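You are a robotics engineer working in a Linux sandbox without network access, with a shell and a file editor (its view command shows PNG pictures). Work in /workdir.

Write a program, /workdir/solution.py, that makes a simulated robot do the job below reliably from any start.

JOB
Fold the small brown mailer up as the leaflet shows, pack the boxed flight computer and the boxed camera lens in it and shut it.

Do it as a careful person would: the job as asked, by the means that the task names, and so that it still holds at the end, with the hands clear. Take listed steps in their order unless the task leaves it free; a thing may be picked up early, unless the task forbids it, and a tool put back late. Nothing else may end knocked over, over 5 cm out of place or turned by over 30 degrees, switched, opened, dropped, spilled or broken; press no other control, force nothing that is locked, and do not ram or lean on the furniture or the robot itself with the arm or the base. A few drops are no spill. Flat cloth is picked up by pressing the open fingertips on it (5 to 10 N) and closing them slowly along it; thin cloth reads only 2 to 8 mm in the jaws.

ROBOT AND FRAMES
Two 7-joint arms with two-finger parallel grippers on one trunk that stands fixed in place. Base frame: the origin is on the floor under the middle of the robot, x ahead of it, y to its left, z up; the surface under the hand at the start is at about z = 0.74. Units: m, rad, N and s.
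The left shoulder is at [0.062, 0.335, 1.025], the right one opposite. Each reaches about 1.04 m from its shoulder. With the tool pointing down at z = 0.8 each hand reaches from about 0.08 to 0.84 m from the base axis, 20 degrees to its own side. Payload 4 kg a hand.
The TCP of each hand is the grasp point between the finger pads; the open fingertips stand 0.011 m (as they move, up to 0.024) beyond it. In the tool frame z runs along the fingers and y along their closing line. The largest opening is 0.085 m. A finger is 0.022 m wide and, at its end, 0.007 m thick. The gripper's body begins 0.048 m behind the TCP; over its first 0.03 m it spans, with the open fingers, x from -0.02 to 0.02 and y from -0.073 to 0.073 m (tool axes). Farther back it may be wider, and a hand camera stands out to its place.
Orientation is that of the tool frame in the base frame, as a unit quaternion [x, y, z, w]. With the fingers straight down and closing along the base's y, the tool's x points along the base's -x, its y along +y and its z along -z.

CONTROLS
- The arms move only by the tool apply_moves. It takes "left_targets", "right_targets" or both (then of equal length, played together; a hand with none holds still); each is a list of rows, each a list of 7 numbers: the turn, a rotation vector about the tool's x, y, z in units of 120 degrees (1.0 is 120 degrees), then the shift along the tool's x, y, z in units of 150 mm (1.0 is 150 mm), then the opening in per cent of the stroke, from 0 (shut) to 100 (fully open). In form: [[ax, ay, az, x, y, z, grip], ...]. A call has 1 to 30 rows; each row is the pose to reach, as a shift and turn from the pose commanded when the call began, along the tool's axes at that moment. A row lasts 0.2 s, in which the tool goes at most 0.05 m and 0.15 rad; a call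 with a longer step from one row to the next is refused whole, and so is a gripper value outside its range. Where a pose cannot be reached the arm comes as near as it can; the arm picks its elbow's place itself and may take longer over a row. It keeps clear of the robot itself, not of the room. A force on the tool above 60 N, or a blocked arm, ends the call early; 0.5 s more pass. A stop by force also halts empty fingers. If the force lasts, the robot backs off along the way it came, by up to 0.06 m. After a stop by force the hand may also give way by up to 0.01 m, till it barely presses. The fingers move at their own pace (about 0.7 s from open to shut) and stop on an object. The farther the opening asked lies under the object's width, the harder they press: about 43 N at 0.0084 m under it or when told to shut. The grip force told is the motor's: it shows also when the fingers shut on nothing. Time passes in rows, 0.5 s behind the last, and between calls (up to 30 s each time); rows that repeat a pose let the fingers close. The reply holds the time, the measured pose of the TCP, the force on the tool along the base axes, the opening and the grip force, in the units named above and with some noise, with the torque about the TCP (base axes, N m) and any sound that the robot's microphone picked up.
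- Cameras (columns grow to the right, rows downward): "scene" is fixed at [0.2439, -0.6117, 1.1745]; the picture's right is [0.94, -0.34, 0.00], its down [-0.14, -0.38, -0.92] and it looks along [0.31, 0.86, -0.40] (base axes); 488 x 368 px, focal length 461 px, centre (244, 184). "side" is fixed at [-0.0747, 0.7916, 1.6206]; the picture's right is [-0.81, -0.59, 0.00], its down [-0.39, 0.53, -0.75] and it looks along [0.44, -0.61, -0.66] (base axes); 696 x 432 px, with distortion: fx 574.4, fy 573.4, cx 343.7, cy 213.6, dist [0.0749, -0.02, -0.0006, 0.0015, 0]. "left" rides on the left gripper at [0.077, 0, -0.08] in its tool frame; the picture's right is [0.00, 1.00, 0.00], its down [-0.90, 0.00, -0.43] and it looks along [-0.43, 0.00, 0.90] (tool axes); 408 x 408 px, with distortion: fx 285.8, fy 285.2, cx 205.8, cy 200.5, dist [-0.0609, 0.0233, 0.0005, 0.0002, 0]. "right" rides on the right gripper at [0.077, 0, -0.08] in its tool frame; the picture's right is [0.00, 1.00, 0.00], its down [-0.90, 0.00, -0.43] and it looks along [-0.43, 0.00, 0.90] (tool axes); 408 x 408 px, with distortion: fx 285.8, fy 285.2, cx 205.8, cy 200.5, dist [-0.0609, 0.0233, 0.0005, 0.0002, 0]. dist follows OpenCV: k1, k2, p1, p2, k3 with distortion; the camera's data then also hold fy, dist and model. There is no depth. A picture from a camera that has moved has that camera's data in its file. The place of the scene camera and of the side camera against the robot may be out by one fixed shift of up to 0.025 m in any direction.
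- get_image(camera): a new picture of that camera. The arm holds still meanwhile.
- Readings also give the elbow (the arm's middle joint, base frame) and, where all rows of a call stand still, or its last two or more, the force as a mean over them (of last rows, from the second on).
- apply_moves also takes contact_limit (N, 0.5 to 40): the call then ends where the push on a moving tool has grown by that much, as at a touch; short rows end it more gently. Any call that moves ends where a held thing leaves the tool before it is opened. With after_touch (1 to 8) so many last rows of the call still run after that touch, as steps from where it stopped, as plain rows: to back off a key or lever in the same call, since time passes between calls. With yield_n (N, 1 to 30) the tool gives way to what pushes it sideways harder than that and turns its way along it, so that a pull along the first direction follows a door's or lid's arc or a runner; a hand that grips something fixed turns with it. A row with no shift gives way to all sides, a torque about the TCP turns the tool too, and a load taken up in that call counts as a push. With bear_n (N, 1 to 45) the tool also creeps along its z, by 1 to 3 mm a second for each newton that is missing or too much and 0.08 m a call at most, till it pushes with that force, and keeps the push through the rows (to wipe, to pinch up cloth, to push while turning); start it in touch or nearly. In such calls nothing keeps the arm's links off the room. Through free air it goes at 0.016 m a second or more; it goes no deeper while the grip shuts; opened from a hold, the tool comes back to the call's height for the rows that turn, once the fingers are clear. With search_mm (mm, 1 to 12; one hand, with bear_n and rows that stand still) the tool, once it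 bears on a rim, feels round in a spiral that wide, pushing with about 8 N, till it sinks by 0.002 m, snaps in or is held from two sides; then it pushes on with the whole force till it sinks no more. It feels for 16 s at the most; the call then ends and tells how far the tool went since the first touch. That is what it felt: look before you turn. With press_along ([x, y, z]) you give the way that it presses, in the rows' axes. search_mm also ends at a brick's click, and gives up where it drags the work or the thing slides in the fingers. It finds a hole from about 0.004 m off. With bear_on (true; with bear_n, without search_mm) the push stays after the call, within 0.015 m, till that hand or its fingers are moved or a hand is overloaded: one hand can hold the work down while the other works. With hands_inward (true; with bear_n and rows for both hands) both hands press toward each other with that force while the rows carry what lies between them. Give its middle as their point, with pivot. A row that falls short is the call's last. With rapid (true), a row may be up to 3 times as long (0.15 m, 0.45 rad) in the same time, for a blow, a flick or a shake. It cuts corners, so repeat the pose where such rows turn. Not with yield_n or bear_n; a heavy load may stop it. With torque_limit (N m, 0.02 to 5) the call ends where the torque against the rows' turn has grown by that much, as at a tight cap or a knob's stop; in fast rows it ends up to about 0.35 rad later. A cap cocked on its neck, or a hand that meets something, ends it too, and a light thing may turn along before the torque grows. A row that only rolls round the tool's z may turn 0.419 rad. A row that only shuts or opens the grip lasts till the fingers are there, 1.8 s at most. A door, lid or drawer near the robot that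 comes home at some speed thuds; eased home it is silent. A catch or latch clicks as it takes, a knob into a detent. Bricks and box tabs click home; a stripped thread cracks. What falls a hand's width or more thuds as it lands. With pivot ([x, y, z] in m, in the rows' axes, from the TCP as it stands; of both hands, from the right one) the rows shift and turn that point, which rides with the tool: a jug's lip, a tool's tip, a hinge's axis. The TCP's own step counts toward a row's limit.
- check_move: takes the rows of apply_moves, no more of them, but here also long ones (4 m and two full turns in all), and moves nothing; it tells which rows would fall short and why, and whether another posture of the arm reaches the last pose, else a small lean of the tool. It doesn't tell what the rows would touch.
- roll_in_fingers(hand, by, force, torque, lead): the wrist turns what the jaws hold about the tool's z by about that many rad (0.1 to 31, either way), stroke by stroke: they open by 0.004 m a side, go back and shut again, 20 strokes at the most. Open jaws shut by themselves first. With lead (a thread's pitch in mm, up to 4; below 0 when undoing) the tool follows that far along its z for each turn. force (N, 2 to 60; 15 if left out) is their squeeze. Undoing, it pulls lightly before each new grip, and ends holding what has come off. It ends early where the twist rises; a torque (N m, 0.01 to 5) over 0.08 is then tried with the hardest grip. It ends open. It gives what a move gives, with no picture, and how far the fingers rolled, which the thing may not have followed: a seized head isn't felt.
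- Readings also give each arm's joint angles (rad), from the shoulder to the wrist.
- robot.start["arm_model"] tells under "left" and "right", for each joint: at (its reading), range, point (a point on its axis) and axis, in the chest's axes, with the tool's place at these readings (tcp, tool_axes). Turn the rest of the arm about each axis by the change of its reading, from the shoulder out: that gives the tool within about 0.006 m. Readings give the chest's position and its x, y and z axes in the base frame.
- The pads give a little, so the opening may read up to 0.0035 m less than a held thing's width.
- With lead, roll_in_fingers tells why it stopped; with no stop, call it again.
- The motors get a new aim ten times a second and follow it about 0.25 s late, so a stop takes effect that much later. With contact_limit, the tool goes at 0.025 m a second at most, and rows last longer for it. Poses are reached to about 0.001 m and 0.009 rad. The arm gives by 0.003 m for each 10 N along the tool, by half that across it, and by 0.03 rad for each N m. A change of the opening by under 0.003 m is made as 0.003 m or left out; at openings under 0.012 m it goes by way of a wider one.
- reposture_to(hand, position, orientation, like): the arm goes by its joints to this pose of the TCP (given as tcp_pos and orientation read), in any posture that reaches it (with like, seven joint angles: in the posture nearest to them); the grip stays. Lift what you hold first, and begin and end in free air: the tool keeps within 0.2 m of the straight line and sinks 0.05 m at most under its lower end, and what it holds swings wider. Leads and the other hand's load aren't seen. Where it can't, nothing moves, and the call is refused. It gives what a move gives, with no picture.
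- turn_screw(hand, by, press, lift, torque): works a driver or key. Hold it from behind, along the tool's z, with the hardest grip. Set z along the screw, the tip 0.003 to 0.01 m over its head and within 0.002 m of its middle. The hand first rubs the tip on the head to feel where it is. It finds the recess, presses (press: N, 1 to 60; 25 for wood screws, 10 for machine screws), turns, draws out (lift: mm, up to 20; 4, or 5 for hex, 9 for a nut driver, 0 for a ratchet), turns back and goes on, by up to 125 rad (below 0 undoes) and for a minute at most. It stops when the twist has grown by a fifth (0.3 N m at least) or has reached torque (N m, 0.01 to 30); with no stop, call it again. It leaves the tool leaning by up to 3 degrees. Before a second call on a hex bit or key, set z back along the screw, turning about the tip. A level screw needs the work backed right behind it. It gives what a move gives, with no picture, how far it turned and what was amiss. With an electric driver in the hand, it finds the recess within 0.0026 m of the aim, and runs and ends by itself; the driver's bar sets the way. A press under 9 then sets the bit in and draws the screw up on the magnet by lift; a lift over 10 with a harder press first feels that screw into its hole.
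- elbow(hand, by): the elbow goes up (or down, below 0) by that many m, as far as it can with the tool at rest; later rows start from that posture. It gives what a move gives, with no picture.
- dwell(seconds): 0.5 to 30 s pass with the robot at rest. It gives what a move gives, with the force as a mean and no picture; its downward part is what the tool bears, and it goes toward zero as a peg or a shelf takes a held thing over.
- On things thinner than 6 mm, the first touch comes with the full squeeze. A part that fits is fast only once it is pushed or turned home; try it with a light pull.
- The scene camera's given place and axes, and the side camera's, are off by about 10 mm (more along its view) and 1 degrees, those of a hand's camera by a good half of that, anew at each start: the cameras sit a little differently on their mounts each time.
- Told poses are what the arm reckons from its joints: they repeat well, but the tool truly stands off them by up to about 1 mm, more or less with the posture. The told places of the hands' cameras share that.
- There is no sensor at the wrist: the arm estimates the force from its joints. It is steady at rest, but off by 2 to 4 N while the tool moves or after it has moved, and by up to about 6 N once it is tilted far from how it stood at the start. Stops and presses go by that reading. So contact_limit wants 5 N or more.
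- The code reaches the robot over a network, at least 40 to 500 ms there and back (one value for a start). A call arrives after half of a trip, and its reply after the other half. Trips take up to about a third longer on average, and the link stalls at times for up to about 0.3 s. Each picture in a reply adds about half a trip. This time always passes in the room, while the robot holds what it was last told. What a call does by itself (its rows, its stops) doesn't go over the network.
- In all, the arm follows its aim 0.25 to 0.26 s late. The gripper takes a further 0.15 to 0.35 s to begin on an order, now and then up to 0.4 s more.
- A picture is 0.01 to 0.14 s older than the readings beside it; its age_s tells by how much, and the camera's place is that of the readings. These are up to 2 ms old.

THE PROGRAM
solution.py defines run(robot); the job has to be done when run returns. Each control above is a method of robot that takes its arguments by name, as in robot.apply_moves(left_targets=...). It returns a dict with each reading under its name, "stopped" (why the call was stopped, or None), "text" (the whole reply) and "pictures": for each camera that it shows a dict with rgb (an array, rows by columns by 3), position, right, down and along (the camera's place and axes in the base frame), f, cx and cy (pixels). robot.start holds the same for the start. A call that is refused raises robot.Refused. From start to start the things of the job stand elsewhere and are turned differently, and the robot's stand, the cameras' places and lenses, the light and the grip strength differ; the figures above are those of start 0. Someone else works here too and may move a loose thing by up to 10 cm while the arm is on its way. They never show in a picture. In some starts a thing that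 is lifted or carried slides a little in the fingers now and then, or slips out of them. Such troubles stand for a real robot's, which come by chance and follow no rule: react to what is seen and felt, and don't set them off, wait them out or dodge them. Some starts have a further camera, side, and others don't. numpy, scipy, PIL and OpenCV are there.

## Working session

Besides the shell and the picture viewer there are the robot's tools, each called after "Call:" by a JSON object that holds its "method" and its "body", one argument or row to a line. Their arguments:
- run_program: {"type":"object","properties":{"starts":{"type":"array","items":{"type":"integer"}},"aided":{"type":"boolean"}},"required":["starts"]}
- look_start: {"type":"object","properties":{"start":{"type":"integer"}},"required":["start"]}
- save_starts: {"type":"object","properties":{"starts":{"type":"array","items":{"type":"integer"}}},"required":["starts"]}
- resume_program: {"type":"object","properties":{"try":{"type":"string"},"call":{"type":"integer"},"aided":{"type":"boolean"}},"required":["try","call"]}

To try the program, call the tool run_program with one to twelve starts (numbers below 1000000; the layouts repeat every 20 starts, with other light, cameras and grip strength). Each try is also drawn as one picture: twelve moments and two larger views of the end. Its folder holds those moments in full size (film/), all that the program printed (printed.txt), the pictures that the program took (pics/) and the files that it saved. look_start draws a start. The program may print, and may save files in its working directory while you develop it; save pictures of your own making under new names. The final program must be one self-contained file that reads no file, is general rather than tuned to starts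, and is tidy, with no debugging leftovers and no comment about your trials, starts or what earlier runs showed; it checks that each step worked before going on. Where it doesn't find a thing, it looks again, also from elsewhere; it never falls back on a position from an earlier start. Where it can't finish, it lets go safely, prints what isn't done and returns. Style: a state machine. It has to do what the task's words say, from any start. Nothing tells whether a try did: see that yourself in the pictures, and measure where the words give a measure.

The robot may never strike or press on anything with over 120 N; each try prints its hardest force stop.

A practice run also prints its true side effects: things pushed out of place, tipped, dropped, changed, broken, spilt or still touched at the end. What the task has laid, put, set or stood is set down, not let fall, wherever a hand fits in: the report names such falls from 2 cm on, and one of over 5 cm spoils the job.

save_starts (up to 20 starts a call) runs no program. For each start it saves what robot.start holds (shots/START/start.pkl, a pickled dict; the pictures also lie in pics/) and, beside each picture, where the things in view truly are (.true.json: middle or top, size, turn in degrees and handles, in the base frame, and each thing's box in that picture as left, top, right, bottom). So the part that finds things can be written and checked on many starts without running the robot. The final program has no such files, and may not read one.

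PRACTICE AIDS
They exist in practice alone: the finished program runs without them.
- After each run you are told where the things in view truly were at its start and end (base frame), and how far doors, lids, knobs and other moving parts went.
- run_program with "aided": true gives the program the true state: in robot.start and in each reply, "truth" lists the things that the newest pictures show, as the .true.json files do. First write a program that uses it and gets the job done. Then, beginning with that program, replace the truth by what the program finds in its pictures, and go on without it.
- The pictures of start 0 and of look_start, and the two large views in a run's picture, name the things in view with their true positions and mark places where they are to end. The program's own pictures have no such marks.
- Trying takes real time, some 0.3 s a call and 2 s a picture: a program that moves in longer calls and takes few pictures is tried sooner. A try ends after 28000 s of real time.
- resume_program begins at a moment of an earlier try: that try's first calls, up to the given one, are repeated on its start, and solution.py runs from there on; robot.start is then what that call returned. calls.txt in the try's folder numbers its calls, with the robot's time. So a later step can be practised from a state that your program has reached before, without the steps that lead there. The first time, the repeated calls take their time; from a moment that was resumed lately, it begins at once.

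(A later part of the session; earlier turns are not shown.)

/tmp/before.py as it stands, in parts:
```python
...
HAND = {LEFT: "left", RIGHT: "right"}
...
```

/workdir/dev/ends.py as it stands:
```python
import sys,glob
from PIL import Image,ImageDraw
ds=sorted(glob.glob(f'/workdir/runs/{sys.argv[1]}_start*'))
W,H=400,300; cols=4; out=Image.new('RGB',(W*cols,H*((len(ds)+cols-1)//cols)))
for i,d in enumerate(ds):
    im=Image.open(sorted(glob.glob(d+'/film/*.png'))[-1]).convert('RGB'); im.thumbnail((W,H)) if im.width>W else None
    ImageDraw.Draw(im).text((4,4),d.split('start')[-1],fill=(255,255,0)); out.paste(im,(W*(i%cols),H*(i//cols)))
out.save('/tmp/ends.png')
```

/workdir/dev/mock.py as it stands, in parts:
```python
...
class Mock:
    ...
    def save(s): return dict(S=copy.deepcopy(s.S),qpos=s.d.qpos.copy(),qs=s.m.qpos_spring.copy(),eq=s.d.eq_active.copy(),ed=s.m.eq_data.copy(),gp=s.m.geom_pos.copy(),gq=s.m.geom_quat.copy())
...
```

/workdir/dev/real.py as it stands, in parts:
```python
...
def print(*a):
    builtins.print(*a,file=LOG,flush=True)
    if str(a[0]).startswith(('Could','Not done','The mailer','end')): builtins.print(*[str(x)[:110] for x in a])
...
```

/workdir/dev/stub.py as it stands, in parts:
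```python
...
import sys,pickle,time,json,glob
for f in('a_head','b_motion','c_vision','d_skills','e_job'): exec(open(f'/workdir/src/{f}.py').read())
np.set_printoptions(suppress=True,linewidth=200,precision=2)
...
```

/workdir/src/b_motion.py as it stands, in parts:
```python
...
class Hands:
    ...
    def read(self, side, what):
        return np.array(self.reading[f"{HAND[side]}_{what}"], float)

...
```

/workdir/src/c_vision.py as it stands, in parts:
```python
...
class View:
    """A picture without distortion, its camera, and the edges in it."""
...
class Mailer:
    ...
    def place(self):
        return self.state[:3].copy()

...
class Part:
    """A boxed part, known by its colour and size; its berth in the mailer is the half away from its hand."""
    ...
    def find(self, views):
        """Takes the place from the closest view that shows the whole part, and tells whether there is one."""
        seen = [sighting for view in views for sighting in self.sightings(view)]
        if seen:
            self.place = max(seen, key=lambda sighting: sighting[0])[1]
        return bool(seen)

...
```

```bash
cd /workdir && ls runs/049_start102/pics/*.png | wc -l; ls runs/049_start102/pics/*.png | xargs -n1 basename | tr '\n' ' '; echo; ls runs/049_start109/pics/*.png | xargs -n1 basename | head -40 | tr '\n' ' '
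```

```text
135
000_left.png 000_right.png 000_scene.png 000_side.png 008_left.png 010_left.png 015_left.png 017_left.png 020_right.png 022_right.png 026_right.png 028_right.png 029_scene.png 030_left.png 031_right.png 032_scene.png 038_left.png 044_left.png 055_left.png 056_right.png 057_scene.png 064_right.png 070_right.png 080_left.png 081_right.png 082_scene.png 091_left.png 092_right.png 093_scene.png 099_left.png 100_right.png 101_scene.png 110_left.png 111_right.png 112_scene.png 132_left.png 133_right.png 134_scene.png 162_left.png 163_right.png 164_scene.png 172_left.png 173_right.png 174_scene.png 179_left.png 180_right.png 181_scene.png 191_left.png 192_right.png 193_scene.png 209_left.png 210_right.png 211_scene.png 224_left.png 225_right.png 226_scene.png 229_left.png 230_right.png 231_scene.png 246_left.png 247_right.png 248_scene.png 252_left.png 253_right.png 254_scene.png 272_left.png 273_right.png 274_scene.png 286_left.png 287_right.png 288_scene.png 311_left.png 312_right.png 313_scene.png 329_left.png 330_right.png 331_scene.png 343_left.png 344_right.png 345_scene.png 374_left.png 375_right.png 376_scene.png 380_left.png 385_left.png 387_left.png 388_right.png 389_scene.png 390_left.png 396_left.png 399_left.png 400_right.png 401_scene.png 404_right.png 413_left.png 415_left.png 419_left.png 422_left.png 424_right.png 427_right.png 431_right.png 433_right.png 436_right.png 442_left.png 447_right.png 453_right.png 455_left.png 456_right.png 457_scene.png 458_right.png 464_right.png 467_left.png 468_right.png 469_scene.png 473_left.png 474_right.png 475_scene.png 494_left.png 495_right.png 496_scene.png 500_left.png 501_right.png 502_scene.png 512_left.png 513_right.png 514_scene.png 529_left.png 530_right.png 531_scene.png 536_left.png 537_right.png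 538_scene.png 554_left.png 555_right.png 556_scene.png 
000_left.png 000_right.png 000_scene.png 000_side.png 008_left.png 011_left.png 017_left.png 019_left.png 022_right.png 024_right.png 028_right.png 030_right.png 031_scene.png 032_left.png 033_right.png 034_scene.png 043_left.png 049_left.png 057_left.png 058_right.png 059_scene.png 066_right.png 077_left.png 080_left.png 084_left.png 087_left.png 092_right.png 095_right.png 099_right.png 101_right.png 106_left.png 107_right.png 108_scene.png 114_left.png 115_right.png 116_scene.png 121_left.png 122_right.png 123_scene.png 129_left.png xargs: basename: terminated by signal 13
```

```bash
cd /workdir && python3 dev/ends.py 050 && python3 - <<'E'
import glob,os,re,json,numpy as np
from PIL import Image
for f in('a_head','b_motion','c_vision'): exec(open(f'/workdir/src/{f}.py').read())
def load(p):
    d=json.load(open(p[:-4]+'.json')); d['rgb']=np.array(Image.open(p).convert('RGB')); return d
print(json.load(open('runs/050_start119/pics/000_left.json')).keys())
for run,part in (('049_start102',Part('lens','red',56,46,-1)),('049_start109',Part('lens','red',56,46,-1)),('050_start113',Part('fc','blue',72,52,1)),('050_start114',Part('fc','blue',72,52,1)),('050_start119',Part('fc','blue',72,52,1))):
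    last=None; out=[]
    for p in sorted(glob.glob(f'runs/{run}/pics/*_{HAND[part.side]}.png')):
        d=load(p)
        try: v=View(d,np.zeros(6))
        except KeyError as e: print('key',e); break
        if part.find([v]):
            if last is None or np.linalg.norm(part.place[:2]-last)>18: out.append(f"{os.path.basename(p)[:3]}(z{v.told_eye[2]:.0f}):{part.place[:2].round().astype(int)}")
            else: out.append(os.path.basename(p)[:3]+('*' if v.told_eye[2]<200 else ''))
            last=part.place[:2].copy()
    print(run,' '.join(out))
E
```

```text
dict_keys(['position', 'right', 'down', 'along', 'f', 'cx', 'cy', 'fy', 'dist', 'model', 'age_s'])
049_start102 000(z369):[ 499 -306] 064* 404(z153):[ 568 -324] 447(z153):[ 494 -299] 464(z352):[486  29] 468 495 501 513 530
049_start109 066(z155):[ 404 -329] 498(z154):[ 386 -391] 515(z352):[481  34] 519 546 552 564 582
050_start113 000(z364):[435 287] 044* 426(z154):[342 289] 479(z154):[296 247] 499(z352):[482 -43] 504 519 531 538 557 593 600
050_start114 000(z374):[491 300] 049* 423(z155):[571 317] 468(z155):[540 405] 486(z352):[486 -44] 489 502 515 521 541 575 581
050_start119 000(z360):[392 200] 008 017 033 040* 085(z154):[452 213] 090* 396(z155):[344 290] 399* 447(z154):[475 279] 464(z354):[482 -39] 466 480 492 499 520 555 561
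```

View /tmp/ends.png

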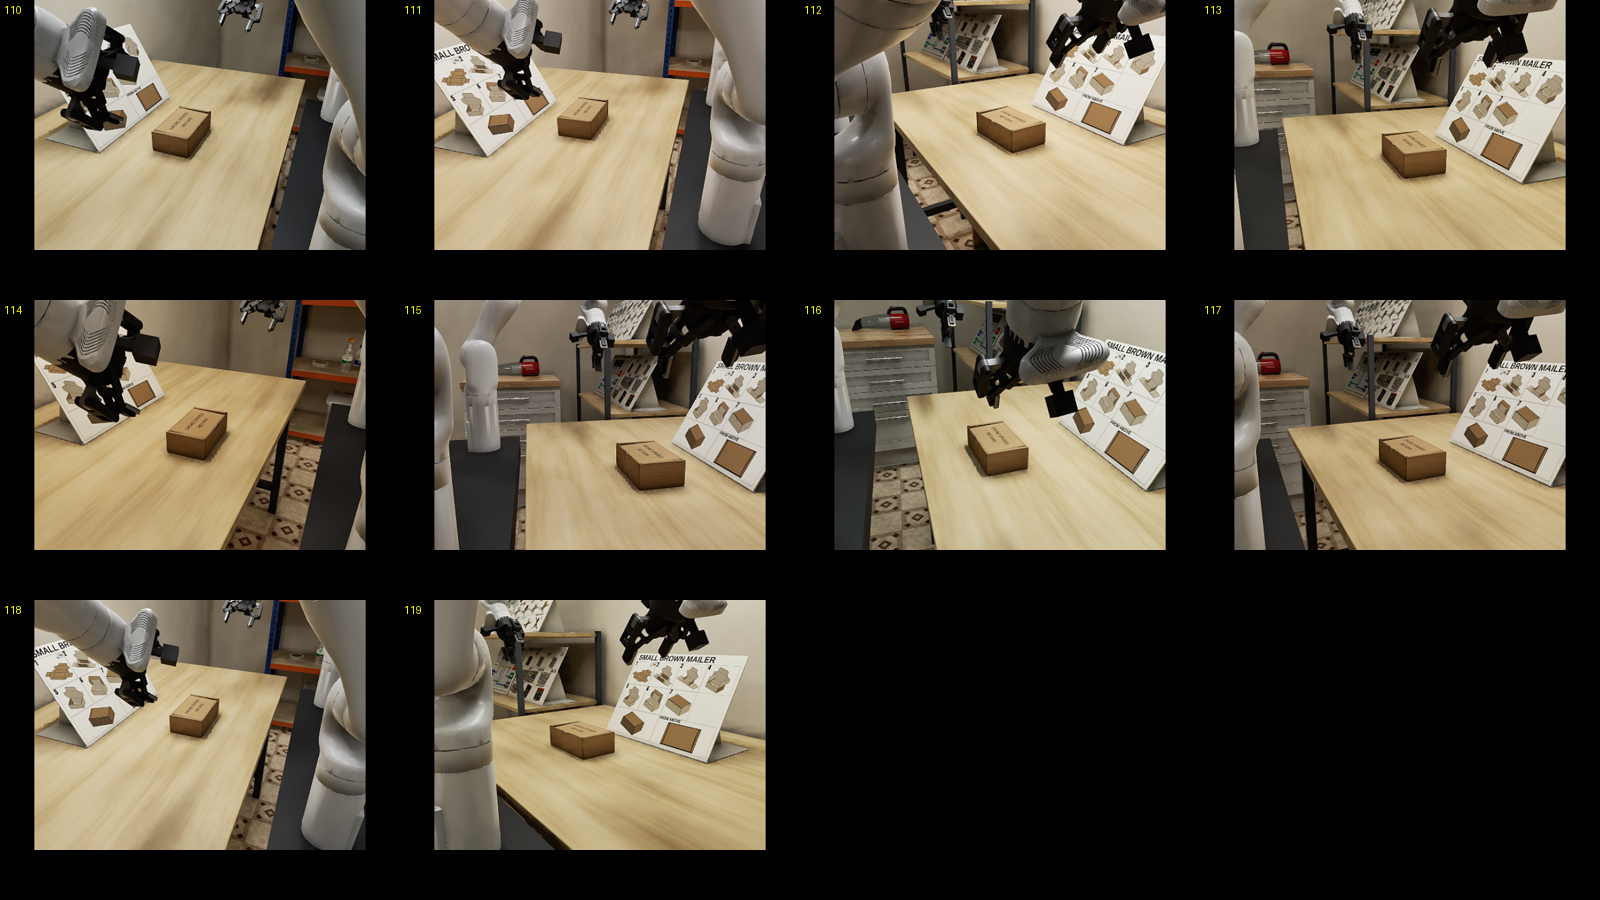

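```bash
cd /workdir && md5sum solution.py runs/049_start100/solution.py runs/050_start119/solution.py && grep -c -E "open\(|pickle|truth|json|# dev" solution.py; python3 - <<'E'
import glob,os,json
from PIL import Image,ImageDraw
ps=[p for p in sorted(glob.glob('runs/050_start119/pics/*_left.png')) if 396<=int(os.path.basename(p)[:3])<=464]
ps=ps[:6]+ps[-6:] if len(ps)>12 else ps
out=Image.new('RGB',(260*6,260*2))
for i,p in enumerate(ps):
    im=Image.open(p).convert('RGB').resize((260,260)); ImageDraw.Draw(im).text((4,4),os.path.basename(p),fill=(255,0,0)); out.paste(im,(260*(i%6),260*(i//6)))
out.save('/tmp/a.png')
E
```

```text
cee5530c2cc9d8aeec53d728e6c7354f  solution.py
cee5530c2cc9d8aeec53d728e6c7354f  runs/049_start100/solution.py
cee5530c2cc9d8aeec53d728e6c7354f  runs/050_start119/solution.py
0
```

View /tmp/a.png

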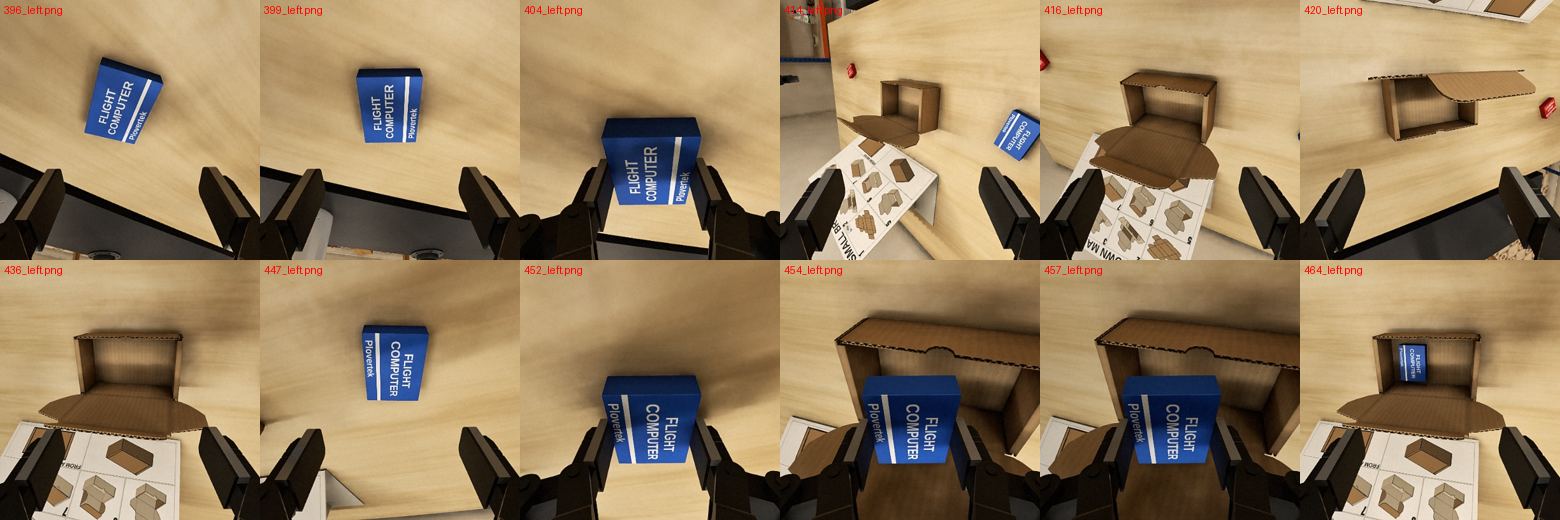

